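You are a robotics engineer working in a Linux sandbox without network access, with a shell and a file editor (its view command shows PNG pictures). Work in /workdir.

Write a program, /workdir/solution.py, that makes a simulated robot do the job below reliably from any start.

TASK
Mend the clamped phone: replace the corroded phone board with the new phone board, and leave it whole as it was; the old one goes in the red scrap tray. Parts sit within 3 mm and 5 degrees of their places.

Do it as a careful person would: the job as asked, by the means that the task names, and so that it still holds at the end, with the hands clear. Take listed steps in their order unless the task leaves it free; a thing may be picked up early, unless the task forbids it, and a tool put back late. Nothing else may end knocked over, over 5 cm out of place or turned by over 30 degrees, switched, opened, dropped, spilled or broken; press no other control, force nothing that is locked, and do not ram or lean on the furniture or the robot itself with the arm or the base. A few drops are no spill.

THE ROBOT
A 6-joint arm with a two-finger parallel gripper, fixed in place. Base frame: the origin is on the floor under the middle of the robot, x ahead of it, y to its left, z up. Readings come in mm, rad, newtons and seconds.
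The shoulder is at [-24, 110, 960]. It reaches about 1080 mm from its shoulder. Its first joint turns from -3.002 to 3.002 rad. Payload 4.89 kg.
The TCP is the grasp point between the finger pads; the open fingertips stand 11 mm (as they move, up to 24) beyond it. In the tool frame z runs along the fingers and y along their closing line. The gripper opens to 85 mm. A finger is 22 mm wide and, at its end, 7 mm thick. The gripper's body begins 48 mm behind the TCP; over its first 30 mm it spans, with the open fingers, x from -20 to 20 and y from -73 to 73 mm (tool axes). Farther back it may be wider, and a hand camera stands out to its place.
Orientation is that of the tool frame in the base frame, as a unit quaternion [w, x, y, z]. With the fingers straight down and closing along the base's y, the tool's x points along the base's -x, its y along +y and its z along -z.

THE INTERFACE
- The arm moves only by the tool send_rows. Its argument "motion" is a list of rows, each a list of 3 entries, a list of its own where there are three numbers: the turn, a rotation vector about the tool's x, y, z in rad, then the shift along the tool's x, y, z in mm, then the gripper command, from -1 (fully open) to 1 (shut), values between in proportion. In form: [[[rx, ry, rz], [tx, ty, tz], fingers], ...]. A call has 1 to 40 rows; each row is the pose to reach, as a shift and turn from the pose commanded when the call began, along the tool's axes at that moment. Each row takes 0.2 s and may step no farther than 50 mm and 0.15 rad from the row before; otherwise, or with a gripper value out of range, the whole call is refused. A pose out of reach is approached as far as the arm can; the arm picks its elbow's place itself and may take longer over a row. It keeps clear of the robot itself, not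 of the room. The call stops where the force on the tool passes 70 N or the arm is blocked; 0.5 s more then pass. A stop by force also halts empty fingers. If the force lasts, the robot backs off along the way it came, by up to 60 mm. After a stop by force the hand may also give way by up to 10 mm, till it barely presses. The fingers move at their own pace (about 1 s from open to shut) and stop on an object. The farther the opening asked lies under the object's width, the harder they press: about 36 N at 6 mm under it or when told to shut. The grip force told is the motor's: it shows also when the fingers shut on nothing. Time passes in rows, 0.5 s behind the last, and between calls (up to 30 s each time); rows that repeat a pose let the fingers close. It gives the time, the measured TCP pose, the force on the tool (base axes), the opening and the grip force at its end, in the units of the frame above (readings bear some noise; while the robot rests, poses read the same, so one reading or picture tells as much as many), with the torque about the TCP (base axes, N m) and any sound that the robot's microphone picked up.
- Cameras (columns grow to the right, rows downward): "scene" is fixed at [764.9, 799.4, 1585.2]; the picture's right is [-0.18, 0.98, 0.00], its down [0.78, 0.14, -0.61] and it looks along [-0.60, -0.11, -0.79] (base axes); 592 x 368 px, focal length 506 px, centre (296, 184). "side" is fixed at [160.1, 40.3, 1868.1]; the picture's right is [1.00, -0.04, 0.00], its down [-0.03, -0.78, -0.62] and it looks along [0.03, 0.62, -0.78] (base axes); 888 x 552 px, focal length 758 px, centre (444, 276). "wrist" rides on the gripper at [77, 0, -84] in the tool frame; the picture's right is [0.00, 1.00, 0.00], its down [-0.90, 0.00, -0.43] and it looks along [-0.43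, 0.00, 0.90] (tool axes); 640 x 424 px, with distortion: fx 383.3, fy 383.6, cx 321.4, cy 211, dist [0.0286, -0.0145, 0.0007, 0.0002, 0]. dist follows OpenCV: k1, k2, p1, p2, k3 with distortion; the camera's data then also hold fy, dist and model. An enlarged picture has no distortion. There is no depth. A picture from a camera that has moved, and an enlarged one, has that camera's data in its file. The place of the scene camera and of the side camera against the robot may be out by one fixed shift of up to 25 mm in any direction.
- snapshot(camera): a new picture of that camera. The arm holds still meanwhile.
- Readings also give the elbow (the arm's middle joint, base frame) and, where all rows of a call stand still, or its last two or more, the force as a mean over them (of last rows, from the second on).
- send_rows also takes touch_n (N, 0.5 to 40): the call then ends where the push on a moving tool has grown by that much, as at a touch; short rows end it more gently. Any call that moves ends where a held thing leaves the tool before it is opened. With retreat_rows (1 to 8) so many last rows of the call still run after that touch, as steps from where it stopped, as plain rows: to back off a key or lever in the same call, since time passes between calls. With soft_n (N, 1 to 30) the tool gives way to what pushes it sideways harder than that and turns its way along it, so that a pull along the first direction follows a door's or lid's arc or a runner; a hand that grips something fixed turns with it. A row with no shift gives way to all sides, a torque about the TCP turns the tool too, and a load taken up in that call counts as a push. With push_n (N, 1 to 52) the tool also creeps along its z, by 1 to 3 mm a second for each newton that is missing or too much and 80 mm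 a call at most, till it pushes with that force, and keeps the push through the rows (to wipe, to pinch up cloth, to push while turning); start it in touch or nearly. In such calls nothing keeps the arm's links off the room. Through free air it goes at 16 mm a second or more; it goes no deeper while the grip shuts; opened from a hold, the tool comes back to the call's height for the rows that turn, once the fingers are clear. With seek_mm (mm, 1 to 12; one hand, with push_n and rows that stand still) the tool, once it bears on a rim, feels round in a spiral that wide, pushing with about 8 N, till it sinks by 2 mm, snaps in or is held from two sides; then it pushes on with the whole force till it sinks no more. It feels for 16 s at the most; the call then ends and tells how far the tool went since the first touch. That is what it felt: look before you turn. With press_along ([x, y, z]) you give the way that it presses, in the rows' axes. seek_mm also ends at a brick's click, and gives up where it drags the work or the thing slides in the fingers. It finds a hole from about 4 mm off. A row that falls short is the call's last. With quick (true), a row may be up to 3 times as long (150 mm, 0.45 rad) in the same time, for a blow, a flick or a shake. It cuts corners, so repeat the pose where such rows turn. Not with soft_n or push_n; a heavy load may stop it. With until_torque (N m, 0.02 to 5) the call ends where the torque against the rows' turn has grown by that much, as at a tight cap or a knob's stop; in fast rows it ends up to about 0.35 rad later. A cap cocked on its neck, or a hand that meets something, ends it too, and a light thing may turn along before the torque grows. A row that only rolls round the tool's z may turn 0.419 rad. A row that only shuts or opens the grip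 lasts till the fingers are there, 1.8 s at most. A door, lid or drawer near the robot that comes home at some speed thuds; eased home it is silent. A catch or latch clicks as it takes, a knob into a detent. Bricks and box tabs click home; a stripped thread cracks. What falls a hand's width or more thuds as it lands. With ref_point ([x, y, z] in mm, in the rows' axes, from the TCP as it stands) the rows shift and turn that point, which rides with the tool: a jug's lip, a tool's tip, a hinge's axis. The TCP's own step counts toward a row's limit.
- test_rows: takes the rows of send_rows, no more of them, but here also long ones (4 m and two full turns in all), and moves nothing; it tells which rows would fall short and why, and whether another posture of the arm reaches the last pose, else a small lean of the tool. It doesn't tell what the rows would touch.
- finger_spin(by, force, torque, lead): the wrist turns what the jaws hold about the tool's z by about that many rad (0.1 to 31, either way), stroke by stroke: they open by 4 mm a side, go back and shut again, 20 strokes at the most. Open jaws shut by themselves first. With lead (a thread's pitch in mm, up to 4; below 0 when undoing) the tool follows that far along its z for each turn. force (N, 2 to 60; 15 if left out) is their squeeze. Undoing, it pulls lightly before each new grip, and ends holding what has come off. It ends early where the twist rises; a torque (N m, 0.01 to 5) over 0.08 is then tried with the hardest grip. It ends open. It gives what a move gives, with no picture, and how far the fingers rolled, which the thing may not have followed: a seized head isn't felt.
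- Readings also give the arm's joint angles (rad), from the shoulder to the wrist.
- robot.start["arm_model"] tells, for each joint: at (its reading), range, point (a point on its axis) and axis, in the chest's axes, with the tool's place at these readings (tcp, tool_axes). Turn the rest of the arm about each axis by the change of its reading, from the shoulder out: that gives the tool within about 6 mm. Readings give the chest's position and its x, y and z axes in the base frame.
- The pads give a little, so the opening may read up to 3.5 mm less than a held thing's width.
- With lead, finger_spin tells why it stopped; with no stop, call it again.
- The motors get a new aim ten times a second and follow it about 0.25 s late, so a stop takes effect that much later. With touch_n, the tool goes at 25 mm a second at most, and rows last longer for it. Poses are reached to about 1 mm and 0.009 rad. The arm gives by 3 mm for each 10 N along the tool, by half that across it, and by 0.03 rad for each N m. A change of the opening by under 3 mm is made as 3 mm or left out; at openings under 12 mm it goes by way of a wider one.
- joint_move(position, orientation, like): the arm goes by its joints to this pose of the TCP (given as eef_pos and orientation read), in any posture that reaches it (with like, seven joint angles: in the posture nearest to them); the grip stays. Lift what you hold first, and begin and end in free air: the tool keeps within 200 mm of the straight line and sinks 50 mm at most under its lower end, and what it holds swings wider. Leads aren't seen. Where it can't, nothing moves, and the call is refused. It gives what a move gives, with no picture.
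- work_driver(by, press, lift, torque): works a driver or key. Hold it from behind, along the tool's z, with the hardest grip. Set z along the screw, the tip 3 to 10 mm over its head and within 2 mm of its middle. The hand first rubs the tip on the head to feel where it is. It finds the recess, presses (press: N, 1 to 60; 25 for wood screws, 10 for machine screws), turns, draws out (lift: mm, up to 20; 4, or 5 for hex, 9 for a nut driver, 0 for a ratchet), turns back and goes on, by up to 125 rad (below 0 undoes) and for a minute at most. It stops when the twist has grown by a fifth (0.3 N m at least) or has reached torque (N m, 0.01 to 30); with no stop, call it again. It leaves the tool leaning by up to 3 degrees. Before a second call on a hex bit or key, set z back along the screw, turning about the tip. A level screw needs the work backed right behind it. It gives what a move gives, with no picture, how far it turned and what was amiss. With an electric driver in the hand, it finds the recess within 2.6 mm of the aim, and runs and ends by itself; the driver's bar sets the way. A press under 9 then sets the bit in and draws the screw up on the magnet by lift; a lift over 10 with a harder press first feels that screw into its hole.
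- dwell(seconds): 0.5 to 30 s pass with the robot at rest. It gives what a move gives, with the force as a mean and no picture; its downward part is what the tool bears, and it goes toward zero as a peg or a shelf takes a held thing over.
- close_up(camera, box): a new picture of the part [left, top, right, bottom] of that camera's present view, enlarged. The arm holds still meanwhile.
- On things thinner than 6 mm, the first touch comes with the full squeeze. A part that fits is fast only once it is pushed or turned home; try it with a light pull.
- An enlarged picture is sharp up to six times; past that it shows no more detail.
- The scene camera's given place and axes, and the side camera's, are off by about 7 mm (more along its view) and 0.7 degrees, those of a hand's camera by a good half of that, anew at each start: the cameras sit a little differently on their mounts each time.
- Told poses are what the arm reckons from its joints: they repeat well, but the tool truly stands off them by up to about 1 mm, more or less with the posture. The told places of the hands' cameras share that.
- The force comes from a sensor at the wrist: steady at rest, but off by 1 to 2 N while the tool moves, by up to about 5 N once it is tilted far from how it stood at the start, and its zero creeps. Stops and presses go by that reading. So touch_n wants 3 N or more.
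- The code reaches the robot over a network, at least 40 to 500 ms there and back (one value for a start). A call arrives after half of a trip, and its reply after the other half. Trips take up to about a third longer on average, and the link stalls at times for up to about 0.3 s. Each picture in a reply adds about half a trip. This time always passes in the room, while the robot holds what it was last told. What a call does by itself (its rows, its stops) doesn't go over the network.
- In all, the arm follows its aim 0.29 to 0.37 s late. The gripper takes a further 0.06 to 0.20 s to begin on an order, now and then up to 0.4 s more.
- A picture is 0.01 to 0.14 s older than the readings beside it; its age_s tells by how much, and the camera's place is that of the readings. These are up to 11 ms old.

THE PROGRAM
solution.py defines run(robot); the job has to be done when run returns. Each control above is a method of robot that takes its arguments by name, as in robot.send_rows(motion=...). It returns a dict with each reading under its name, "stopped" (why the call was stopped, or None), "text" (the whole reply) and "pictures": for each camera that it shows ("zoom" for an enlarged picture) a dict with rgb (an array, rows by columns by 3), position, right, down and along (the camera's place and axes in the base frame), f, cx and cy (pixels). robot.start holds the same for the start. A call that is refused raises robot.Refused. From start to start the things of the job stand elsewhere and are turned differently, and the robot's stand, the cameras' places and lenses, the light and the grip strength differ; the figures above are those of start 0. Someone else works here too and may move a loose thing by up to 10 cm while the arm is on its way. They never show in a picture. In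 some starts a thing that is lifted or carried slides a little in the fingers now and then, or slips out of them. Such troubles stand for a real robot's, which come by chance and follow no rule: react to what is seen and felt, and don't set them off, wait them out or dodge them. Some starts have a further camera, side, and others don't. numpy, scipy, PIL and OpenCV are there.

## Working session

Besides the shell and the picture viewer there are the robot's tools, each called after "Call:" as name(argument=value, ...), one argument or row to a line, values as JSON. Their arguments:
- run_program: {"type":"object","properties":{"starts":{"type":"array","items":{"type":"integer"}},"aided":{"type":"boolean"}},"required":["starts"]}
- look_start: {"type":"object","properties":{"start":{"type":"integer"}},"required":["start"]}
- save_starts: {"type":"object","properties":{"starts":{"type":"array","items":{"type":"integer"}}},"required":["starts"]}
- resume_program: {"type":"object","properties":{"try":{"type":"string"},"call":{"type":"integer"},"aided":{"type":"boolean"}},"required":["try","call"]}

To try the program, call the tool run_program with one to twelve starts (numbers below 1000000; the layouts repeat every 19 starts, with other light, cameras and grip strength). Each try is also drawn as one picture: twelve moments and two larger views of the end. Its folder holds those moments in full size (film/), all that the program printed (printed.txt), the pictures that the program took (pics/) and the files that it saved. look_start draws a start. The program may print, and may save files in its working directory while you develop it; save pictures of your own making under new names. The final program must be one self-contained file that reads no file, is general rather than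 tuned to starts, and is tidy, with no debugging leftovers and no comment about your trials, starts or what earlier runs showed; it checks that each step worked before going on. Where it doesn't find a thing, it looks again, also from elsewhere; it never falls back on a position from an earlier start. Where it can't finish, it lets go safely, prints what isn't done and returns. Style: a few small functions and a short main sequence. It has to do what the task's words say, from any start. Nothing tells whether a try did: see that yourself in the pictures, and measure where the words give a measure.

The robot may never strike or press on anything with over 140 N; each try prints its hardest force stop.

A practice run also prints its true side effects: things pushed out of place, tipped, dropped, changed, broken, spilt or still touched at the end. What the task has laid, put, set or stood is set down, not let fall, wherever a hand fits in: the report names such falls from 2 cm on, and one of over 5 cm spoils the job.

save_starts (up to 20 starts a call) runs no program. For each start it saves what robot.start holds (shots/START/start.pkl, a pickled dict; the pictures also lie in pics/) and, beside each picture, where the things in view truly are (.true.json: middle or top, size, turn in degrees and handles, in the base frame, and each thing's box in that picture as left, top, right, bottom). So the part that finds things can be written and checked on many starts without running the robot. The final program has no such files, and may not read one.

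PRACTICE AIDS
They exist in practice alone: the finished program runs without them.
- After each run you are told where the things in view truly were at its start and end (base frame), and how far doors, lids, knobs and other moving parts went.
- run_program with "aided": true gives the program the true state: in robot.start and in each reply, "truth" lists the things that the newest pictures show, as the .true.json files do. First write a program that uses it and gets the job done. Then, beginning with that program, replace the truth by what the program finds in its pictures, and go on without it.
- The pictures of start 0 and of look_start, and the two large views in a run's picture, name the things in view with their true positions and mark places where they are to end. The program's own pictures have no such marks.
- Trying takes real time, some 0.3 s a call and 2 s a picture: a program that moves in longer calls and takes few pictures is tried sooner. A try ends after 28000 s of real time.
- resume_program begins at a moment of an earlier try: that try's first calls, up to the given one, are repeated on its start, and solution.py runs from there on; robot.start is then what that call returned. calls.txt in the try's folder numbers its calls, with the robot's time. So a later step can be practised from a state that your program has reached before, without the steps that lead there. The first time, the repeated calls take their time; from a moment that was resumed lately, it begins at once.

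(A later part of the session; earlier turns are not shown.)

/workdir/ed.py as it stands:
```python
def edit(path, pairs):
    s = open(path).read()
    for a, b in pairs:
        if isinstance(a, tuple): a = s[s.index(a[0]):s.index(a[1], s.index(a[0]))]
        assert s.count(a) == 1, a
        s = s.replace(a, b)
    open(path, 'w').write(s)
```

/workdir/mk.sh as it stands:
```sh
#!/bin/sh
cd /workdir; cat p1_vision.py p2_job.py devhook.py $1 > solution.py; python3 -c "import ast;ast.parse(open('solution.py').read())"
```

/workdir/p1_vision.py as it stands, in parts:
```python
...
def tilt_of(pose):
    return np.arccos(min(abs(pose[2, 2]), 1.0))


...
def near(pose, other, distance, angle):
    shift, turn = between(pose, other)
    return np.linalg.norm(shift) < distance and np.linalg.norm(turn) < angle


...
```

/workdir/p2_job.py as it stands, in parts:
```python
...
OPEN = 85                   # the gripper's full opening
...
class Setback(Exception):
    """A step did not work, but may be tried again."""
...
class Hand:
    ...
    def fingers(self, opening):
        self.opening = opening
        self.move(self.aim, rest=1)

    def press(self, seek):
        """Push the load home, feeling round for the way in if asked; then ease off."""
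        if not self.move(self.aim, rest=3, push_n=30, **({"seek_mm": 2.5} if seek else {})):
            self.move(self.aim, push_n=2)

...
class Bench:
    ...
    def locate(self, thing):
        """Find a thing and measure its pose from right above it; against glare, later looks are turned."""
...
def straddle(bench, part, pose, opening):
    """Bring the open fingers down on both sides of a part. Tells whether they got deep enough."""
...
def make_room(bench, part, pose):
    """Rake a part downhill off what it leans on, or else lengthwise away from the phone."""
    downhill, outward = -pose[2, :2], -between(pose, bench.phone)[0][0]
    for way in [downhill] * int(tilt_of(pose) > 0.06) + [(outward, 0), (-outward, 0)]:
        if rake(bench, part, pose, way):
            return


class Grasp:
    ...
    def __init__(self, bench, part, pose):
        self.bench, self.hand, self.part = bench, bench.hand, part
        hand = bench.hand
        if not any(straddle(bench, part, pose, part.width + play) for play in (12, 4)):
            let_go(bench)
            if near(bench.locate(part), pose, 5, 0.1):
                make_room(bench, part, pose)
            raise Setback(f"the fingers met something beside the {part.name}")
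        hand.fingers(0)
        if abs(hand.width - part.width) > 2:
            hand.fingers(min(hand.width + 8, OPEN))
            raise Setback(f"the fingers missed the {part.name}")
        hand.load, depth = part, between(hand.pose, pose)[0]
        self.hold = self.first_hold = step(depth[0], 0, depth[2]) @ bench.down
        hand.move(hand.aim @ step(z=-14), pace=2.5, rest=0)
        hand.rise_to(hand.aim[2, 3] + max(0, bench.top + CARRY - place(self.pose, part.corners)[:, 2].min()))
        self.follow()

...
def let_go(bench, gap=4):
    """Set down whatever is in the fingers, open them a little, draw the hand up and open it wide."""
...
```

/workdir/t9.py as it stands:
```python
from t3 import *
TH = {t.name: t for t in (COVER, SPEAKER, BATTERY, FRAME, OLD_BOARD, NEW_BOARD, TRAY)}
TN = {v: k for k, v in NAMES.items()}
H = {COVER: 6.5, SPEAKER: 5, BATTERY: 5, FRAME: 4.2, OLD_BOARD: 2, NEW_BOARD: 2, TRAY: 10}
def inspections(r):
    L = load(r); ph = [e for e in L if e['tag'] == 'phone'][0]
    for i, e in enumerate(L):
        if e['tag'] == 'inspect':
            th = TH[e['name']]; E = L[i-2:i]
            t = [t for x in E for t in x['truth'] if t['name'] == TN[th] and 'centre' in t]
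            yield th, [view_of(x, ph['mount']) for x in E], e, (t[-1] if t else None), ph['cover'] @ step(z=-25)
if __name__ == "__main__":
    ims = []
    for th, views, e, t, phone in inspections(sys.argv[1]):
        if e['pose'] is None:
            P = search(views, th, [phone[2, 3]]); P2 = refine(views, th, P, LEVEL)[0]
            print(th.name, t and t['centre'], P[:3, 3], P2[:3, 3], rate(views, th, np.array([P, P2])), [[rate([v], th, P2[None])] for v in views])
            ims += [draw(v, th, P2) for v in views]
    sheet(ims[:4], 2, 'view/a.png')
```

Call:
run_program(
  starts=[25,27,28,30],
  aided=true,
)

```text
start 25: the program ran to its end; ended at 772 s after 404 calls; force stops 0; side effects: none; picture: runs/029_start25/film.png
truly, at the start (base frame, mm): new phone board middle [389.0, 601.0, 763.0], turned 52.0 degrees; inner frame middle [400.0, 771.0, 774.0], turned 45.0 degrees; ribbed phone cover middle [400.0, 771.0, 781.0], turned 45.0 degrees; red scrap tray top [198.0, 738.0, 754.0], turned 28.0 degrees; red scrap tray middle [198.0, 738.0, 760.0], turned 28.0 degrees
truly, at the end (base frame, mm): new phone board middle [400.0, 771.0, 770.0], turned 45.0 degrees; inner frame middle [400.0, 771.0, 774.0], turned 45.0 degrees; ribbed phone cover middle [400.0, 771.0, 781.0], turned 45.0 degrees; corroded phone board middle [198.0, 738.0, 756.0], turned 28.0 degrees; red scrap tray top [198.0, 738.0, 754.0], turned 28.0 degrees; board rest middle [384.0, 594.0, 755.0], turned 52.0 degrees; red scrap tray middle [198.0, 738.0, 760.0], turned 28.0 degrees; phone leaflet middle [67.0, 868.0, 883.0], turned 45.0 degrees
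Trying again: the cover was dropped on purpose.
Trying again: the inner frame was dropped on purpose.
Trying again: the corroded board was dropped on purpose.
Trying again: the new board was dropped on purpose.
Trying again: the fingers met something beside the new board.
Trying again: the battery was dropped on purpose.
The phone is mended, and the corroded board is in the scrap tray.

start 27: the program ran to its end; ended at 623 s after 343 calls; force stops 0; side effects: none; picture: runs/029_start27/film.png
truly, at the start (base frame, mm): new phone board middle [379.0, 473.0, 763.0], turned 8.0 degrees; inner frame middle [364.0, 666.0, 774.0], turned 45.0 degrees; ribbed phone cover middle [364.0, 666.0, 781.0], turned 45.0 degrees; red scrap tray top [126.0, 517.0, 754.0], turned 43.0 degrees; red scrap tray middle [126.0, 517.0, 760.0], turned 43.0 degrees; tall cell comb middle [590.0, 828.0, 762.0], turned 135.0 degrees
truly, at the end (base frame, mm): new phone board middle [379.0, 473.0, 763.0], turned 8.0 degrees; inner frame middle [468.0, 612.0, 754.0], turned 45.0 degrees; thick battery middle [244.0, 474.0, 755.0], turned 45.0 degrees; loudspeaker module middle [547.0, 690.0, 755.0], turned 45.0 degrees; ribbed phone cover middle [547.0, 537.0, 756.0], turned 45.0 degrees; corroded phone board middle [109.0, 601.0, 764.0], turned 41.0 degrees; red scrap tray top [99.0, 583.0, 754.0], turned 42.0 degrees; red scrap tray middle [99.0, 583.0, 760.0], turned 42.0 degrees; phone leaflet middle [132.0, 839.0, 883.0], turned 39.0 degrees
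Trying again: the battery was dropped on purpose.
Trying again: the corroded board was dropped on purpose.
Trying again: the fingers missed the corroded board.
Trying again: the fingers missed the corroded board.
Trying again: the fingers missed the corroded board.
Trying again: the fingers missed the corroded board.
Trying again: the fingers missed the corroded board.
Trying again: the fingers missed the corroded board.
Trying again: the fingers missed the corroded board.
Trying again: the fingers missed the corroded board.
Trying again: the fingers missed the corroded board.
Trying again: the fingers missed the corroded board.
Trying again: the fingers missed the corroded board.
Stopped: the corroded board would not go to its place. Not done: scrap the corroded board, put in the new board, put in the inner frame, put in the battery, put in the loudspeaker, put in the cover.

start 28: the program ran to its end; ended at 1081 s after 592 calls; force stops 0; side effects: none; picture: runs/029_start28/film.png
truly, at the start (base frame, mm): new phone board middle [437.0, 537.0, 763.0], turned 52.0 degrees; inner frame middle [435.0, 736.0, 774.0], turned 45.0 degrees; ribbed phone cover middle [435.0, 736.0, 781.0], turned 45.0 degrees; red scrap tray top [231.0, 694.0, 754.0], turned 65.0 degrees; phone leaflet middle [105.0, 844.0, 883.0], turned 41.0 degrees
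truly, at the end (base frame, mm): new phone board middle [435.0, 736.0, 770.0], turned 45.0 degrees; inner frame middle [435.0, 736.0, 774.0], turned 45.0 degrees; ribbed phone cover middle [435.0, 736.0, 781.0], turned 45.0 degrees; corroded phone board middle [232.0, 692.0, 756.0], turned 66.0 degrees; red scrap tray top [244.0, 687.0, 754.0], turned 69.0 degrees; red scrap tray middle [244.0, 687.0, 760.0], turned 69.0 degrees; board rest middle [400.0, 498.0, 755.0], turned 49.0 degrees; phone leaflet middle [105.0, 844.0, 883.0], turned 41.0 degrees; tall cell comb middle [661.0, 899.0, 762.0], turned 135.0 degrees
Trying again: the corroded board was dropped on purpose.
Trying again: the fingers met something beside the corroded board.
Trying again: the fingers met something beside the corroded board.
Trying again: the fingers met something beside the corroded board.
Trying again: the fingers met something beside the corroded board.
Trying again: the fingers met something beside the corroded board.
Trying again: the fingers met something beside the corroded board.
Trying again: the fingers met something beside the corroded board.
Trying again: the new board was dropped on purpose.
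Trying again: the fingers met something beside the new board.
Trying again: the fingers met something beside the new board.
Trying again: the fingers met something beside the new board.
Trying again: the battery was dropped on purpose.
The phone is mended, and the corroded board is in the scrap tray.

start 30: the program ran to its end; ended at 665 s after 379 calls; force stops 0; side effects: none; picture: runs/029_start30/film.png
truly, at the start (base frame, mm): new phone board middle [220.0, 504.0, 763.0], turned 23.0 degrees; inner frame middle [329.0, 701.0, 774.0], turned 45.0 degrees; ribbed phone cover middle [329.0, 701.0, 781.0], turned 45.0 degrees; red scrap tray top [131.0, 606.0, 754.0], turned 33.0 degrees; red scrap tray middle [131.0, 606.0, 760.0], turned 33.0 degrees
truly, at the end (base frame, mm): new phone board middle [328.0, 701.0, 770.0], turned 45.0 degrees; inner frame middle [329.0, 701.0, 774.0], turned 45.0 degrees; ribbed phone cover middle [329.0, 701.0, 781.0], turned 45.0 degrees; corroded phone board middle [132.0, 606.0, 756.0], turned 34.0 degrees; red scrap tray top [131.0, 606.0, 754.0], turned 33.0 degrees; phone leaflet middle [123.0, 909.0, 883.0], turned 37.0 degrees; red scrap tray middle [131.0, 606.0, 760.0], turned 33.0 degrees; board rest middle [222.0, 498.0, 755.0], turned 20.0 degrees; tall cell comb middle [555.0, 863.0, 762.0], turned 135.0 degrees; flat cell comb middle [463.0, 955.0, 754.0], turned 135.0 degrees
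Trying again: the inner frame was dropped on purpose.
Trying again: the new board was dropped on purpose.
Trying again: the fingers missed the new board.
Trying again: the inner frame was dropped on purpose.
Trying again: the fingers missed the inner frame.
Trying again: the fingers missed the inner frame.
The phone is mended, and the corroded board is in the scrap tray.
```

```bash
cd /workdir && awk '/DROP corroded/{f=1} f' runs/029_start27/log.txt | cut -c1-230 | head -60; cat t20.py
```

```text
DROP corroded board False 0.9 [149.  529.7 814.5] ypr[-137.08   -0.19 -179.83]
  176 t=333.6 attempt/carry                            p=[149.1 529.9 814.5] F=[-0.1, 0.4, 0.5] T=[-0.08, -0.02, 0.0] w=53.6   
PRINT Trying again: the corroded board was dropped on purpose.
  177 t=335.6 recover/fingers                          p=[149.1 529.9 814.5] F=[0.1, 0.3, 0.4] T=[-0.07, 0.02, 0.0] w=0.0   
  178 t=337.3 recover/let_go/fingers                   p=[149.1 529.9 814.5] F=[-0.1, 0.4, 0.4] T=[-0.08, -0.02, 0.0] w=8.1   
  179 t=338.3 recover/let_go/rise_to                   p=[148.9 530.  840.5] F=[-0.2, -0.2, 0.1] T=[0.0, -0.02, -0.02] w=8.1   
  180 t=339.9 inspect/look_from/travel                 p=[112.7 495.5 840.6] F=[-0.1, 0.5, 0.2] T=[-0.08, 0.0, 0.02] w=84.8   
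  182 t=341.9 inspect/look_from/travel                 p=[152.6 533.1 840.5] F=[0.0, 0.2, 0.1] T=[-0.05, -0.01, 0.02] w=84.8   
    rate corroded board 2 [0.59 0.28]
INSPECT corroded board [146.52 529.06 762.83] ypr[42.71 -8.24  0.11]  | true [147. 531. 763.] y43.0 tilt8
  184 t=346.5 inspect/look_from/travel                 p=[ 88.9 481.4 840.4] F=[0.1, 0.3, -0.4] T=[-0.08, 0.04, -0.01] w=84.8   
  186 t=348.5 inspect/look_from/travel                 p=[129.  518.1 840.2] F=[0.1, 0.1, -0.1] T=[-0.06, -0.01, 0.01] w=84.8   
    rate scrap tray 2 [0.56 0.51]
INSPECT scrap tray [125.44 515.23 750.2 ] ypr[42.67  0.    0.  ]  | true [126. 517. 750.] y43.0 tilt0
  188 t=352.3 straddle/travel                          p=[141.2 523.9 811.4] F=[-0.1, -0.3, 0.0] T=[0.04, -0.03, 0.01] w=56.0   
  189 t=355.4 straddle                                 p=[144.1 526.9 784.7] F=[0.2, 0.1, 1.8] T=[-0.03, 0.0, 0.05] w=56.0 {'touch_n': 4} stopped in row 12: the force on the tool changed by as much  
  190 t=356.8 straddle                                 p=[143.8 527.1 786.3] F=[0.1, -0.4, 0.3] T=[0.02, 0.02, 0.03] w=56.0   
  191 t=359.4 attempt/fingers                          p=[144.4 527.3 789.7] F=[0.2, -1.2, 8.0] T=[0.01, 0.02, 0.02] w=0.0   
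  192 t=361.1 attempt/fingers                          p=[144.3 527.2 790.2] F=[-0.3, -0.4, 1.5] T=[-0.01, -0.02, 0.0] w=8.1   
PRINT Trying again: the fingers missed the corroded board.
  193 t=362.4 recover/let_go/rise_to                   p=[144.3 526.9 836.7] F=[0.1, -0.8, 0.0] T=[0.12, 0.0, 0.01] w=8.1   
  194 t=364.0 inspect/look_from/travel                 p=[109.3 494.7 840.5] F=[0.2, 0.4, -0.1] T=[-0.08, 0.04, 0.02] w=85.2   
  196 t=365.9 inspect/look_from/travel                 p=[150.3 532.5 840.7] F=[-0.4, -0.4, -0.1] T=[0.02, -0.08, 0.0] w=85.2   
    rate corroded board 2 [0.56 0.28]
INSPECT corroded board [143.67 536.33 762.8 ] ypr[41.97 -8.23  0.43]  | true [144. 538. 763.] y42.0 tilt8
  198 t=370.5 inspect/look_from/travel                 p=[ 88.5 481.4 840.8] F=[-0.2, 0.4, 0.2] T=[-0.08, -0.02, 0.01] w=85.2   
  200 t=372.5 inspect/look_from/travel                 p=[129.1 518.5 840.3] F=[-0.4, 0.2, 0.0] T=[-0.04, -0.08, 0.01] w=85.2   
    rate scrap tray 2 [0.59 0.54]
INSPECT scrap tray [122.95 522.42 750.53] ypr[41.93  0.    0.  ]  | true [123. 524. 750.] y42.0 tilt0
  202 t=376.0 straddle/travel                          p=[138.6 531.5 811.3] F=[0.5, -0.1, 0.1] T=[0.02, 0.06, 0.03] w=56.4   
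  203 t=379.2 straddle                                 p=[141.1 534.7 784.7] F=[0.1, -0.5, 1.2] T=[0.07, 0.03, 0.05] w=56.4 {'touch_n': 4} stopped in row 12: the force on the tool changed by as much  
  204 t=380.6 straddle                                 p=[141.4 534.5 786.3] F=[0.2, -0.7, -0.1] T=[0.1, 0.04, 0.01] w=56.4   
  205 t=383.3 attempt/fingers                          p=[141.2 535.  789.7] F=[0.2, -1.2, 8.5] T=[0.06, 0.02, 0.04] w=0.0   
  206 t=385.6 attempt/fingers                          p=[141.1 534.7 790.4] F=[0.3, -0.3, 1.6] T=[0.03, 0.02, 0.04] w=8.1   
PRINT Trying again: the fingers missed the corroded board.
  207 t=386.8 recover/let_go/rise_to                   p=[141.1 534.9 836.9] F=[0.2, -0.8, -0.4] T=[0.1, 0.01, 0.03] w=8.1   
  208 t=388.5 inspect/look_from/travel                 p=[106.2 502.3 840. ] F=[0.2, 0.1, -0.1] T=[-0.01, 0.07, -0.01] w=85.2   
  210 t=390.4 inspect/look_from/travel                 p=[147.6 540.  840.6] F=[-0.6, -0.8, 0.0] T=[0.09, -0.09, 0.01] w=85.2   
    rate corroded board 2 [0.57 0.27]
INSPECT corroded board [139.58 542.89 762.97] ypr[41.73 -8.09  0.22]  | true [140. 545. 763.] y42.0 tilt8
  212 t=395.1 inspect/look_from/travel                 p=[ 85.6 489.  840.2] F=[-0.2, -0.1, -0.1] T=[-0.01, 0.0, -0.02] w=85.2   
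  214 t=397.1 inspect/look_from/travel                 p=[126.9 525.8 840.3] F=[0.0, 0.5, 0.2] T=[-0.13, -0.02, 0.0] w=85.2   
    rate scrap tray 2 [0.59 0.53]
INSPECT scrap tray [119.7  529.13 750.52] ypr[41.67  0.    0.  ]  | true [120. 531. 750.] y42.0 tilt0
  216 t=401.1 straddle/travel                          p=[134.9 537.6 810.9] F=[0.3, -0.6, 0.1] T=[0.09, 0.03, 0.03] w=56.4   
  217 t=404.1 straddle                                 p=[137.2 540.6 784.4] F=[0.8, -0.1, 1.1] T=[0.02, 0.04, 0.03] w=56.4 {'touch_n': 4} stopped in row 11: the force on the tool changed by as much  
  218 t=405.5 straddle                                 p=[137.3 540.7 786.4] F=[-0.1, -0.4, 0.1] T=[0.04, -0.01, 0.02] w=56.4   
  219 t=411.7 attempt/fingers                          p=[137.1 541.2 789.6] F=[0.0, -0.7, 7.7] T=[0.01, 0.08, 0.01] w=0.0   
  220 t=414.0 attempt/fingers                          p=[137.1 541.3 790.3] F=[0.2, -0.4, 1.0] T=[0.04, 0.04, 0.02] w=8.1   
PRINT Trying again: the fingers missed the corroded board.
  221 t=415.3 recover/let_go/rise_to                   p=[137.4 540.9 836.8] F=[0.4, -0.7, -0.1] T=[0.09, 0.07, 0.01] w=8.1   
  222 t=416.9 inspect/look_from/travel                 p=[102.3 509.3 840.8] F=[0.3, 0.0, 0.0] T=[-0.06, 0.04, 0.01] w=85.2   
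  224 t=419.0 inspect/look_from/travel                 p=[143.4 546.1 840.3] F=[-0.1, -0.1, -0.1] T=[0.0, -0.01, 0.0] w=85.2   
    rate corroded board 2 [0.59 0.28]
INSPECT corroded board [137.76 548.01 762.87] ypr[41.89 -8.03 -0.06]  | true [138. 550. 763.] y42.0 tilt8
  226 t=423.5 inspect/look_from/travel                 p=[ 82.1 495.7 840.3] F=[0.1, 0.3, -0.1] T=[-0.05, 0.01, -0.01] w=85.2   
  228 t=425.5 inspect/look_from/travel                 p=[123.1 532.4 840.3] F=[-0.4, -0.8, -0.3] T=[0.1, -0.06, 0.03] w=85.2   
    rate scrap tray 2 [0.57 0.52]
INSPECT scrap tray [117.72 534.06 750.6 ] ypr[41.72  0.    0.  ]  | true [118. 536. 750.] y42.0 tilt0
  230 t=429.6 straddle/travel                          p=[132.4 543.  811.7] F=[0.1, -0.3, 0.4] T=[0.03, 0.03, 0.02] w=56.4   
"""sequence of inspections of a thing after its n-th drop: python3 t20.py run name from count"""
from t9 import *
ims, labels = [], []
for arg in sys.argv[1:]:
    r, name, a, b = arg.split(':')
    for th, views, e, t, phone in [i for i in inspections(r) if name in i[0].name][int(a):int(b)]:
        ims.append(draw(views[1], th, e['pose'])); labels.append(f"{r[4:]} z{t and t['centre'][2]} tilt{t and t.get('tilt')}")
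sheet(ims, 4, 'view/a.png', labels, scale=0.62)
```

View /workdir/runs/029_start27/film.png

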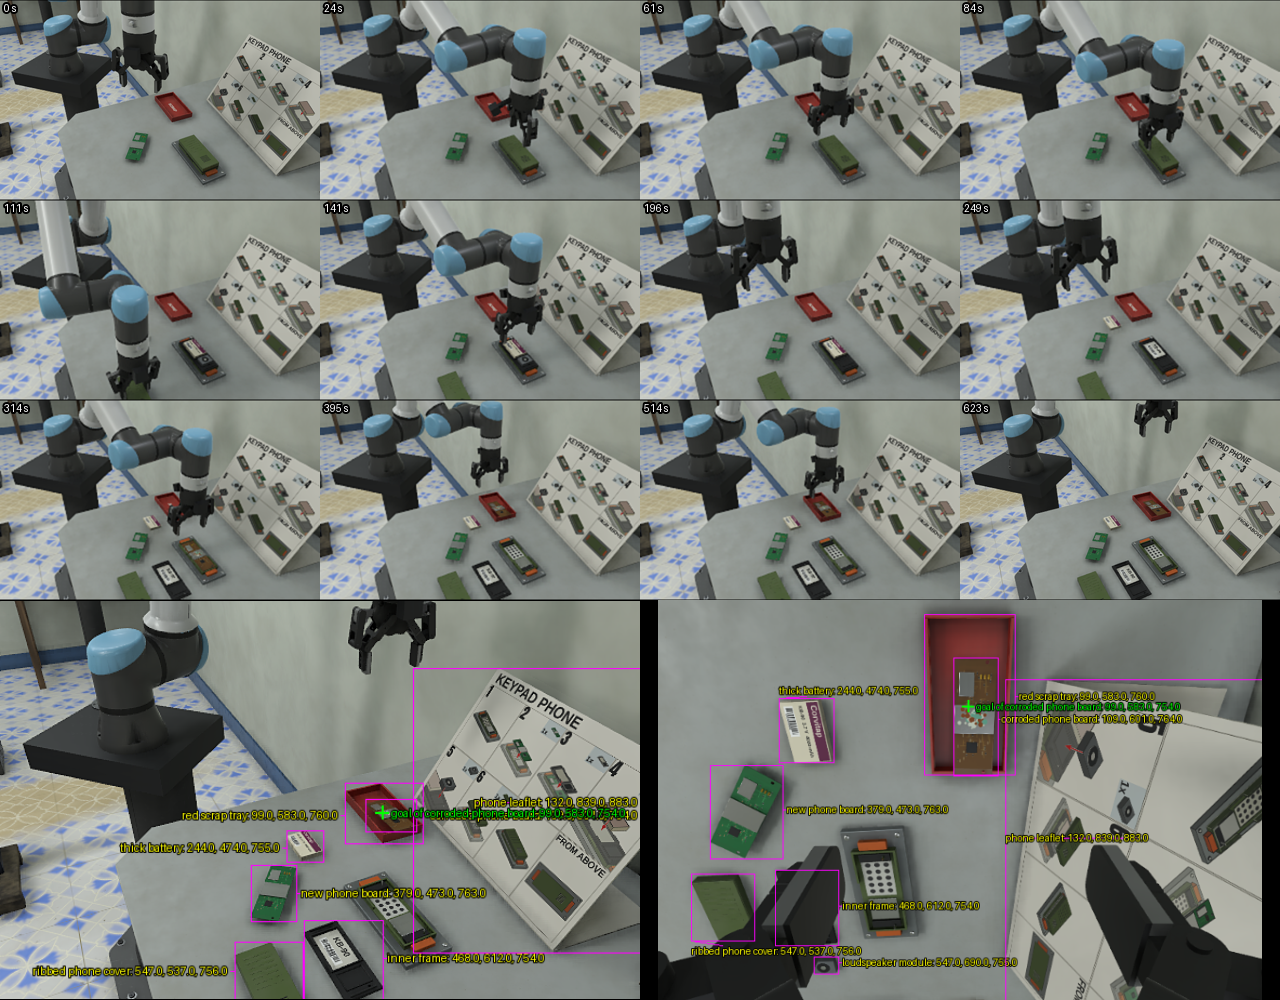

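```bash
cd /workdir && cat ed.py && python3 - <<'EOF'
from ed import edit
edit('p2_job.py', [
(('        hand = bench.hand\n        if not any(straddle', '        hand.load, depth = part'),
'''        hand = bench.hand
        blocked = not any(straddle(bench, part, pose, part.width + play) for play in (12, 4))
        if blocked or not hand.pinch(part.width):
            let_go(bench)
            now = bench.locate(part)
            if near(now, pose, 10, 0.1) and (blocked or tilt_of(now) > 0.06):
                make_room(bench, part, now)
            raise Setback(f"the fingers {'met something beside' if blocked else 'missed'} the {part.name}")
'''),
('''    def press(self, seek):''',
'''    def pinch(self, width):
        """Shut the fingers. Tells whether they hold something this wide; if not, they ease open again."""
        self.fingers(0)
        if abs(self.width - width) <= 2:
            return True
        self.fingers(min(self.width + 8, OPEN))
        return False

    def press(self, seek):'''),
])
EOF
sed -n '/^class Grasp/,/def pose/p' p2_job.py
```

```text
def edit(path, pairs):
    s = open(path).read()
    for a, b in pairs:
        if isinstance(a, tuple): a = s[s.index(a[0]):s.index(a[1], s.index(a[0]))]
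        assert s.count(a) == 1, a
        s = s.replace(a, b)
    open(path, 'w').write(s)
class Grasp:
    """A part taken in the fingers. hold is its pose in the tool frame."""

    def __init__(self, bench, part, pose):
        self.bench, self.hand, self.part = bench, bench.hand, part
        hand = bench.hand
        blocked = not any(straddle(bench, part, pose, part.width + play) for play in (12, 4))
        if blocked or not hand.pinch(part.width):
            let_go(bench)
            now = bench.locate(part)
            if near(now, pose, 10, 0.1) and (blocked or tilt_of(now) > 0.06):
                make_room(bench, part, now)
            raise Setback(f"the fingers {'met something beside' if blocked else 'missed'} the {part.name}")
        hand.load, depth = part, between(hand.pose, pose)[0]
        self.hold = self.first_hold = step(depth[0], 0, depth[2]) @ bench.down
        hand.move(hand.aim @ step(z=-14), pace=2.5, rest=0)
        hand.rise_to(hand.aim[2, 3] + max(0, bench.top + CARRY - place(self.pose, part.corners)[:, 2].min()))
        self.follow()

    @property
    def pose(self):
```

```bash
cd /workdir && ./mk.sh drops.py && wc -l solution.py
```

```text
897 solution.py
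```

Call:
run_program(
  starts=[27,55,56,57,58,59,60,61],
  aided=true,
)

```text
start 27: the program ran to its end; ended at 856 s after 460 calls; force stops 0; side effects: none; picture: runs/030_start27/film.png
truly, at the start (base frame, mm): new phone board middle [379.0, 473.0, 763.0], turned 8.0 degrees; inner frame middle [364.0, 666.0, 774.0], turned 45.0 degrees; ribbed phone cover middle [364.0, 666.0, 781.0], turned 45.0 degrees; red scrap tray top [126.0, 517.0, 754.0], turned 43.0 degrees; red scrap tray middle [126.0, 517.0, 760.0], turned 43.0 degrees; tall cell comb middle [590.0, 828.0, 762.0], turned 135.0 degrees
truly, at the end (base frame, mm): new phone board middle [354.0, 570.0, 757.0], turned 45.0 degrees; inner frame middle [480.0, 623.0, 754.0], turned 45.0 degrees; thick battery middle [246.0, 473.0, 755.0], turned 45.0 degrees; loudspeaker module middle [385.0, 539.0, 755.0], turned 78.0 degrees; ribbed phone cover middle [545.0, 534.0, 756.0], turned 45.0 degrees; corroded phone board middle [126.0, 517.0, 756.0], turned 43.0 degrees; red scrap tray top [129.0, 515.0, 754.0], turned 42.0 degrees; board rest middle [379.0, 473.0, 755.0], turned 8.0 degrees; red scrap tray middle [129.0, 515.0, 760.0], turned 42.0 degrees; phone leaflet middle [132.0, 839.0, 883.0], turned 39.0 degrees
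Trying again: the battery was dropped on purpose.
Trying again: the corroded board was dropped on purpose.
Trying again: the new board was dropped on purpose.
Trying again: the fingers met something beside the new board.
Trying again: the fingers met something beside the new board.
Trying again: the fingers met something beside the new board.
Trying again: the fingers met something beside the new board.
Trying again: the fingers met something beside the new board.
Trying again: the fingers met something beside the new board.
Trying again: the fingers met something beside the new board.
Trying again: the fingers met something beside the new board.
Trying again: the fingers met something beside the new board.
Trying again: the fingers met something beside the new board.
Trying again: the fingers met something beside the new board.
Stopped: the new board would not go to its place. Not done: put in the new board, put in the inner frame, put in the battery, put in the loudspeaker, put in the cover.

start 55: the program ran to its end; ended at 747 s after 443 calls; force stops 0; side effects: none; picture: runs/030_start55/film.png
truly, at the start (base frame, mm): new phone board middle [206.0, 576.0, 763.0], turned 71.0 degrees; inner frame middle [293.0, 736.0, 774.0], turned 45.0 degrees; ribbed phone cover middle [293.0, 736.0, 781.0], turned 45.0 degrees; red scrap tray top [74.0, 637.0, 754.0], turned 43.0 degrees; red scrap tray middle [74.0, 637.0, 760.0], turned 43.0 degrees
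truly, at the end (base frame, mm): new phone board middle [293.0, 736.0, 770.0], turned 45.0 degrees; inner frame middle [293.0, 736.0, 774.0], turned 45.0 degrees; ribbed phone cover middle [293.0, 736.0, 781.0], turned 46.0 degrees; corroded phone board middle [75.0, 637.0, 756.0], turned 44.0 degrees; red scrap tray top [74.0, 637.0, 754.0], turned 43.0 degrees; board rest middle [206.0, 576.0, 755.0], turned 71.0 degrees; phone leaflet middle [64.0, 929.0, 883.0], turned 43.0 degrees; red scrap tray middle [74.0, 637.0, 760.0], turned 43.0 degrees; tall cell comb middle [520.0, 899.0, 762.0], turned 135.0 degrees; flat cell comb middle [428.0, 991.0, 754.0], turned 135.0 degrees
Trying again: the battery was dropped on purpose.
Trying again: the inner frame was dropped on purpose.
Trying again: the corroded board was dropped on purpose.
Trying again: the new board was dropped on purpose.
Trying again: the fingers missed the battery.
Trying again: the battery was dropped on purpose.
Trying again: the cover was dropped on purpose.
The phone is mended, and the corroded board is in the scrap tray.

start 56: the program ran to its end; ended at 781 s after 390 calls; force stops 0; side effects: none; picture: runs/030_start56/film.png
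truly, at the start (base frame, mm): new phone board middle [486.0, 233.0, 763.0], turned -10.0 degrees; inner frame middle [678.0, 363.0, 774.0], turned 0.0 degrees; ribbed phone cover middle [678.0, 363.0, 781.0], turned 0.0 degrees; red scrap tray top [423.0, 452.0, 754.0], turned 14.0 degrees; red scrap tray middle [423.0, 452.0, 760.0], turned 14.0 degrees
truly, at the end (base frame, mm): new phone board middle [678.0, 363.0, 770.0], turned 0.0 degrees; inner frame middle [678.0, 363.0, 774.0], turned 0.0 degrees; ribbed phone cover middle [678.0, 363.0, 781.0], turned 0.0 degrees; corroded phone board middle [423.0, 452.0, 756.0], turned 14.0 degrees; red scrap tray top [423.0, 452.0, 754.0], turned 14.0 degrees; phone leaflet middle [588.0, 653.0, 883.0], turned 4.0 degrees; board rest middle [486.0, 233.0, 755.0], turned -10.0 degrees; tall cell comb middle [953.0, 318.0, 762.0], turned 90.0 degrees; red scrap tray middle [423.0, 452.0, 760.0], turned 14.0 degrees; flat cell comb middle [953.0, 448.0, 754.0], turned 90.0 degrees
Trying again: the cover was dropped on purpose.
Trying again: the inner frame was dropped on purpose.
Trying again: the new board was dropped on purpose.
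Trying again: the battery was dropped on purpose.
The phone is mended, and the corroded board is in the scrap tray.

start 57: the program ran to its end; ended at 840 s after 441 calls; force stops 1, the hardest at 70 N; side effects: none; picture: runs/030_start57/film.png
truly, at the start (base frame, mm): new phone board middle [248.0, 646.0, 763.0], turned 33.0 degrees; inner frame middle [329.0, 842.0, 774.0], turned 45.0 degrees; ribbed phone cover middle [329.0, 842.0, 781.0], turned 45.0 degrees; red scrap tray top [78.0, 699.0, 754.0], turned 62.0 degrees; red scrap tray middle [78.0, 699.0, 760.0], turned 62.0 degrees
truly, at the end (base frame, mm): new phone board middle [291.0, 722.0, 757.0], turned 43.0 degrees; inner frame middle [363.0, 571.0, 754.0], turned 45.0 degrees; thick battery middle [360.0, 700.0, 755.0], turned 45.0 degrees; loudspeaker module middle [303.0, 676.0, 755.0], turned 58.0 degrees; ribbed phone cover middle [481.0, 689.0, 756.0], turned 45.0 degrees; corroded phone board middle [79.0, 698.0, 756.0], turned 62.0 degrees; red scrap tray top [78.0, 699.0, 754.0], turned 62.0 degrees; board rest middle [242.0, 637.0, 755.0], turned 31.0 degrees; red scrap tray middle [78.0, 699.0, 760.0], turned 62.0 degrees; phone leaflet middle [109.0, 1036.0, 883.0], turned 45.0 degrees
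Trying again: the battery was dropped on purpose.
Trying again: the new board was dropped on purpose.
Trying again: the fingers met something beside the new board.
Trying again: the fingers met something beside the new board.
Trying again: the fingers met something beside the new board.
Trying again: the fingers met something beside the new board.
Trying again: the fingers met something beside the new board.
Trying again: the fingers met something beside the new board.
Trying again: the fingers met something beside the new board.
Trying again: the fingers met something beside the new board.
Trying again: the fingers met something beside the new board.
Trying again: the fingers met something beside the new board.
Trying again: the fingers met something beside the new board.
Stopped: the new board would not go to its place. Not done: put in the new board, put in the inner frame, put in the battery, put in the loudspeaker, put in the cover.

start 58: the program ran to its end; ended at 767 s after 447 calls; force stops 0; side effects: none; picture: runs/030_start58/film.png
truly, at the start (base frame, mm): new phone board middle [323.0, 585.0, 763.0], turned 19.0 degrees; inner frame middle [328.0, 772.0, 774.0], turned 45.0 degrees; ribbed phone cover middle [328.0, 772.0, 781.0], turned 45.0 degrees; red scrap tray top [76.0, 643.0, 754.0], turned 19.0 degrees; red scrap tray middle [76.0, 643.0, 760.0], turned 19.0 degrees
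truly, at the end (base frame, mm): new phone board middle [328.0, 772.0, 770.0], turned 45.0 degrees; inner frame middle [328.0, 772.0, 774.0], turned 45.0 degrees; ribbed phone cover middle [328.0, 772.0, 781.0], turned 45.0 degrees; corroded phone board middle [76.0, 643.0, 756.0], turned 19.0 degrees; red scrap tray top [76.0, 643.0, 754.0], turned 19.0 degrees; board rest middle [323.0, 585.0, 755.0], turned 19.0 degrees; phone leaflet middle [137.0, 975.0, 883.0], turned 46.0 degrees; red scrap tray middle [76.0, 643.0, 760.0], turned 19.0 degrees; tall cell comb middle [555.0, 934.0, 762.0], turned 135.0 degrees; flat cell comb middle [463.0, 1026.0, 754.0], turned 135.0 degrees
Trying again: the cover was dropped on purpose.
Trying again: the loudspeaker was dropped on purpose.
Trying again: the inner frame was dropped on purpose.
Trying again: the fingers missed the inner frame.
Trying again: the fingers missed the inner frame.
Trying again: the corroded board was dropped on purpose.
Trying again: the inner frame was dropped on purpose.
Trying again: the loudspeaker was dropped on purpose.
The phone is mended, and the corroded board is in the scrap tray.

start 59: the program ran to its end; ended at 296 s after 156 calls; force stops 0; side effects: none; picture: runs/030_start59/film.png
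truly, at the start (base frame, mm): new phone board middle [411.0, 479.0, 763.0], turned 42.0 degrees; inner frame middle [435.0, 736.0, 774.0], turned 45.0 degrees; ribbed phone cover middle [435.0, 736.0, 781.0], turned 45.0 degrees; red scrap tray top [223.0, 679.0, 754.0], turned 28.0 degrees
truly, at the end (base frame, mm): new phone board middle [411.0, 479.0, 763.0], turned 42.0 degrees; inner frame middle [435.0, 736.0, 774.0], turned 45.0 degrees; thick battery middle [484.0, 676.0, 755.0], turned 44.0 degrees; loudspeaker module middle [524.0, 531.0, 755.0], turned 45.0 degrees; ribbed phone cover middle [346.0, 558.0, 756.0], turned 45.0 degrees; red scrap tray top [223.0, 679.0, 754.0], turned 28.0 degrees; red scrap tray middle [223.0, 679.0, 760.0], turned 28.0 degrees; phone leaflet middle [149.0, 874.0, 883.0], turned 44.0 degrees; tall cell comb middle [661.0, 899.0, 762.0], turned 135.0 degrees
Trying again: the battery slipped from the fingers.
Stopped: the battery was not found. Not done: take off the battery, take off the inner frame, scrap the corroded board, put in the new board, put in the inner frame, put in the battery, put in the loudspeaker, put in the cover.

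start 60: the program ran to its end; ended at 720 s after 360 calls; force stops 0; side effects: none; picture: runs/030_start60/film.png
truly, at the start (base frame, mm): new phone board middle [203.0, 607.0, 763.0], turned 49.0 degrees; inner frame middle [328.0, 772.0, 774.0], turned 45.0 degrees; ribbed phone cover middle [328.0, 772.0, 781.0], turned 45.0 degrees; red scrap tray top [336.0, 461.0, 754.0], turned 65.0 degrees; board rest middle [203.0, 607.0, 755.0], turned 49.0 degrees; phone leaflet middle [160.0, 915.0, 883.0], turned 30.0 degrees
truly, at the end (base frame, mm): new phone board middle [328.0, 772.0, 770.0], turned 45.0 degrees; inner frame middle [328.0, 772.0, 774.0], turned 45.0 degrees; ribbed phone cover middle [328.0, 772.0, 781.0], turned 45.0 degrees; corroded phone board middle [337.0, 461.0, 756.0], turned 65.0 degrees; red scrap tray top [336.0, 461.0, 754.0], turned 65.0 degrees; phone leaflet middle [160.0, 915.0, 883.0], turned 30.0 degrees; board rest middle [206.0, 606.0, 755.0], turned 48.0 degrees; red scrap tray middle [336.0, 461.0, 760.0], turned 65.0 degrees; tall cell comb middle [555.0, 934.0, 762.0], turned 135.0 degrees; flat cell comb middle [463.0, 1026.0, 754.0], turned 135.0 degrees
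Trying again: the cover was dropped on purpose.
Trying again: the loudspeaker was dropped on purpose.
Trying again: the new board was dropped on purpose.
Trying again: the fingers met something beside the loudspeaker.
Trying again: the cover was dropped on purpose.
The phone is mended, and the corroded board is in the scrap tray.

start 61: the program ran to its end; ended at 719 s after 414 calls; force stops 0; side effects: none; picture: runs/030_start61/film.png
truly, at the start (base frame, mm): new phone board middle [210.0, 625.0, 763.0], turned 17.0 degrees; inner frame middle [329.0, 842.0, 774.0], turned 45.0 degrees; ribbed phone cover middle [329.0, 842.0, 781.0], turned 45.0 degrees; red scrap tray top [113.0, 732.0, 754.0], turned 25.0 degrees
truly, at the end (base frame, mm): new phone board middle [329.0, 843.0, 770.0], turned 45.0 degrees; inner frame middle [345.0, 824.0, 775.0], turned 46.0 degrees; thick battery middle [358.0, 621.0, 755.0], turned 45.0 degrees; loudspeaker module middle [306.0, 689.0, 755.0], turned 45.0 degrees; ribbed phone cover middle [484.0, 686.0, 756.0], turned 45.0 degrees; corroded phone board middle [113.0, 732.0, 756.0], turned 25.0 degrees; red scrap tray top [113.0, 732.0, 754.0], turned 25.0 degrees; board rest middle [210.0, 625.0, 755.0], turned 17.0 degrees; red scrap tray middle [113.0, 732.0, 760.0], turned 25.0 degrees; phone leaflet middle [69.0, 992.0, 883.0], turned 38.0 degrees
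Trying again: the inner frame was dropped on purpose.
Trying again: the corroded board was dropped on purpose.
Trying again: the inner frame was dropped on purpose.
Trying again: the fingers missed the inner frame.
Trying again: the fingers missed the inner frame.
Trying again: the fingers missed the inner frame.
Trying again: the fingers missed the inner frame.
Trying again: the fingers missed the inner frame.
Trying again: the fingers missed the inner frame.
Trying again: the fingers missed the inner frame.
Trying again: the fingers missed the inner frame.
Trying again: the fingers missed the inner frame.
Trying again: the fingers missed the inner frame.
Trying again: the fingers missed the inner frame.
Stopped: the inner frame would not go to its place. Not done: put in the inner frame, put in the battery, put in the loudspeaker, put in the cover.
```

```bash
cd /workdir && cat t19.py t9.py; awk '/SPOT battery/{f=1} f' runs/030_start59/log.txt | cut -c1-230 | head -40
```

```text
from t9 import *
ims, labels = [], []
for r in sys.argv[1:]:
    I = list(inspections(r)); th, views, e, t, phone = I[-1] if I[-1][2]['pose'] is not None else [i for i in I if i[2]['pose'] is None][0]
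    print(r, th.name, None if e['pose'] is None else (e['pose'][:3, 3], np.degrees(Rotation.from_matrix(e['pose'][:3, :3]).as_euler('ZYX'))), t and (t['centre'], t['yaw'], t.get('tilt')))
    ims.append(draw(views[1], th, e['pose'])); labels.append(r)
sheet(ims, 3, 'view/a.png', labels, scale=0.85)
from t3 import *
TH = {t.name: t for t in (COVER, SPEAKER, BATTERY, FRAME, OLD_BOARD, NEW_BOARD, TRAY)}
TN = {v: k for k, v in NAMES.items()}
H = {COVER: 6.5, SPEAKER: 5, BATTERY: 5, FRAME: 4.2, OLD_BOARD: 2, NEW_BOARD: 2, TRAY: 10}
def inspections(r):
    L = load(r); ph = [e for e in L if e['tag'] == 'phone'][0]
    for i, e in enumerate(L):
        if e['tag'] == 'inspect':
            th = TH[e['name']]; E = L[i-2:i]
            t = [t for x in E for t in x['truth'] if t['name'] == TN[th] and 'centre' in t]
            yield th, [view_of(x, ph['mount']) for x in E], e, (t[-1] if t else None), ph['cover'] @ step(z=-25)
if __name__ == "__main__":
    ims = []
    for th, views, e, t, phone in inspections(sys.argv[1]):
        if e['pose'] is None:
            P = search(views, th, [phone[2, 3]]); P2 = refine(views, th, P, LEVEL)[0]
            print(th.name, t and t['centre'], P[:3, 3], P2[:3, 3], rate(views, th, np.array([P, P2])), [[rate([v], th, P2[None])] for v in views])
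            ims += [draw(v, th, P2) for v in views]
    sheet(ims[:4], 2, 'view/a.png')
SPOT battery [   4. -212.    0.]
  102 t=202.2 inspect/look_from/travel                 p=[ 387.4  690.  1060.4] F=[-0.8, 0.0, 0.3] T=[0.02, -0.09, 0.0] w=85.1   
  103 t=205.0 inspect/look_from/travel                 p=[386.6 689.7 839.7] F=[-0.4, 0.4, 1.1] T=[-0.06, -0.05, 0.02] w=85.1   
  105 t=207.0 inspect/look_from/travel                 p=[426.5 727.8 840.3] F=[-0.4, -0.6, 0.6] T=[0.07, -0.06, 0.01] w=85.1   
    rate battery 2 [0.55 0.1 ]
INSPECT battery [422.48 724.18 774.33] ypr[44.78  0.    0.  ]  | true [422. 723. 775.] y45.0 tilt0
  107 t=211.4 straddle/travel                          p=[422.4 724.6 828.8] F=[-0.2, 0.1, 1.1] T=[-0.01, -0.03, 0.01] w=54.4   
  108 t=214.8 straddle                                 p=[422.3 724.2 798.5] F=[-0.5, -0.4, 0.7] T=[0.05, -0.06, 0.02] w=54.4 {'touch_n': 4}  
  109 t=216.6 pinch/fingers                            p=[422.6 723.9 798.4] F=[-1.0, 0.4, 0.8] T=[-0.06, -0.14, 0.0] w=41.9   ['heard: pop']
  110 t=218.6 attempt                                  p=[422.5 723.7 812.6] F=[-0.9, 0.5, -0.7] T=[-0.08, -0.12, -0.01] w=41.9   
  111 t=220.0 attempt/rise_to                          p=[422.4 723.8 818.5] F=[-1.0, 0.6, -0.3] T=[-0.09, -0.14, -0.01] w=41.9   
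FOLLOW battery [-0.29  0.56 -0.34] [0.01 0.01 0.24] [421.82 724.14 794.1 ] ypr[45.02  0.18  0.2 ]  | true [422. 723. 794.] y45.0 tilt0
  113 t=221.7 set_down/carry                           p=[422.5 723.8 819.5] F=[-0.2, 0.3, -1.0] T=[-0.05, -0.03, -0.02] w=41.9   
  114 t=223.1 set_down/carry                           p=[472.6 682.7 820.2] F=[-0.2, 0.4, 0.5] T=[-0.07, -0.03, -0.01] w=25.2  stopped in row 3: the held thing left the tool; the commande 
PRINT Trying again: the battery slipped from the fingers.
  115 t=224.3 recover/fingers                          p=[472.6 682.7 820. ] F=[-0.6, 0.2, 0.6] T=[-0.04, -0.07, -0.01] w=0.0   
  116 t=225.9 recover/let_go/fingers                   p=[472.6 682.7 819.9] F=[-0.5, 0.1, 0.4] T=[-0.02, -0.06, 0.0] w=7.9   
  117 t=226.9 recover/let_go/rise_to                   p=[472.6 682.7 840.5] F=[-0.4, 0.1, 0.1] T=[-0.03, -0.05, -0.01] w=7.9   
  118 t=228.6 inspect/look_from/travel                 p=[436.9 647.5 839.6] F=[-1.0, 0.5, 0.5] T=[-0.07, -0.13, 0.0] w=85.1   
  120 t=230.6 inspect/look_from/travel                 p=[476.2 686.4 839.8] F=[0.2, -0.1, 0.1] T=[0.01, 0.03, 0.0] w=85.1   
INSPECT battery None  | true [484. 676. 750.] y44.0 tilt180
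  122 t=235.2 overlook/look_from/travel                p=[ 456.5  656.7 1060.4] F=[-0.7, 0.3, 0.1] T=[-0.06, -0.09, 0.0] w=85.1   
  123 t=237.0 overlook/look_from/travel                p=[ 395.3  604.8 1059.8] F=[-0.3, 0.5, 0.5] T=[-0.06, -0.03, 0.01] w=85.1   
  125 t=239.3 overlook/look_from/travel                p=[ 453.7  658.2 1060.1] F=[-0.9, 0.4, 0.6] T=[-0.08, -0.14, 0.0] w=85.1   
  127 t=244.0 overlook/look_from/travel                p=[ 500.4  499.  1059.5] F=[-0.3, 0.3, 0.0] T=[-0.05, -0.03, 0.01] w=85.1   
  129 t=246.3 overlook/look_from/travel                p=[ 566.6  564.7 1059.9] F=[-0.3, 0.1, 0.4] T=[-0.02, -0.03, -0.01] w=85.1   
  131 t=251.4 overlook/look_from/travel                p=[ 288.7  499.2 1059.6] F=[0.3, 0.0, 0.0] T=[-0.01, 0.05, 0.0] w=85.1   
  133 t=253.8 overlook/look_from/travel                p=[ 359.4  570.2 1059.7] F=[-1.1, 0.0, 0.5] T=[-0.01, -0.16, 0.0] w=85.1   
  135 t=258.2 overlook/look_from/travel                p=[ 460.9  654.3 1060.3] F=[0.2, 0.0, -0.2] T=[0.0, 0.04, 0.01] w=85.1   
  137 t=260.0 overlook/look_from/travel                p=[ 472.   645.8 1060.4] F=[-0.3, 1.5, 0.2] T=[-0.24, -0.03, 0.0] w=85.1   
  139 t=264.9 overlook/look_from/travel                p=[ 288.8  711.4 1060. ] F=[0.0, 0.3, 0.7] T=[-0.04, 0.01, 0.01] w=85.1   
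  141 t=266.9 overlook/look_from/travel                p=[ 334.8  726.4 1059.8] F=[-0.6, 0.6, 1.0] T=[-0.09, -0.07, 0.0] w=85.1   
  143 t=273.5 overlook/look_from/travel                p=[ 606.   392.6 1059.8] F=[-0.9, 0.6, 0.3] T=[-0.11, -0.12, 0.0] w=85.1   
  145 t=275.8 overlook/look_from/travel                p=[ 660.9  451.8 1059.6] F=[-1.0, 0.2, -0.1] T=[-0.04, -0.12, 0.0] w=85.1   
  147 t=281.4 overlook/look_from/travel                p=[ 430.   286.9 1059.5] F=[-0.4, 0.4, 0.3] T=[-0.06, -0.05, 0.0] w=85.1   
  149 t=283.8 overlook/look_from/travel                p=[ 499.9  357.6 1059.5] F=[-1.1, 0.6, 1.1] T=[-0.09, -0.13, 0.01] w=85.1   
  151 t=289.3 overlook/look_from/travel                p=[ 395.1  605.2 1060.3] F=[-0.3, -0.4, 0.6] T=[0.05, -0.05, 0.0] w=85.1   
  153 t=291.5 overlook/look_from/travel                p=[ 453.6  658.6 1059.7] F=[-1.0, 0.2, 1.0] T=[-0.05, -0.13, 0.01] w=85.1   
PRINT Stopped: the battery was not found. Not done: take off the battery, take off the inner frame, scrap the corroded board, put in the new board, put in the inner frame, put in the battery, put in the loudspeaker, put in the cov
  155 t=294.9 recover/let_go/rise_to                   p=[ 453.6  658.6 1059.9] F=[-0.9, 0.0, 0.9] T=[-0.02, -0.11, 0.01] w=85.1   
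```

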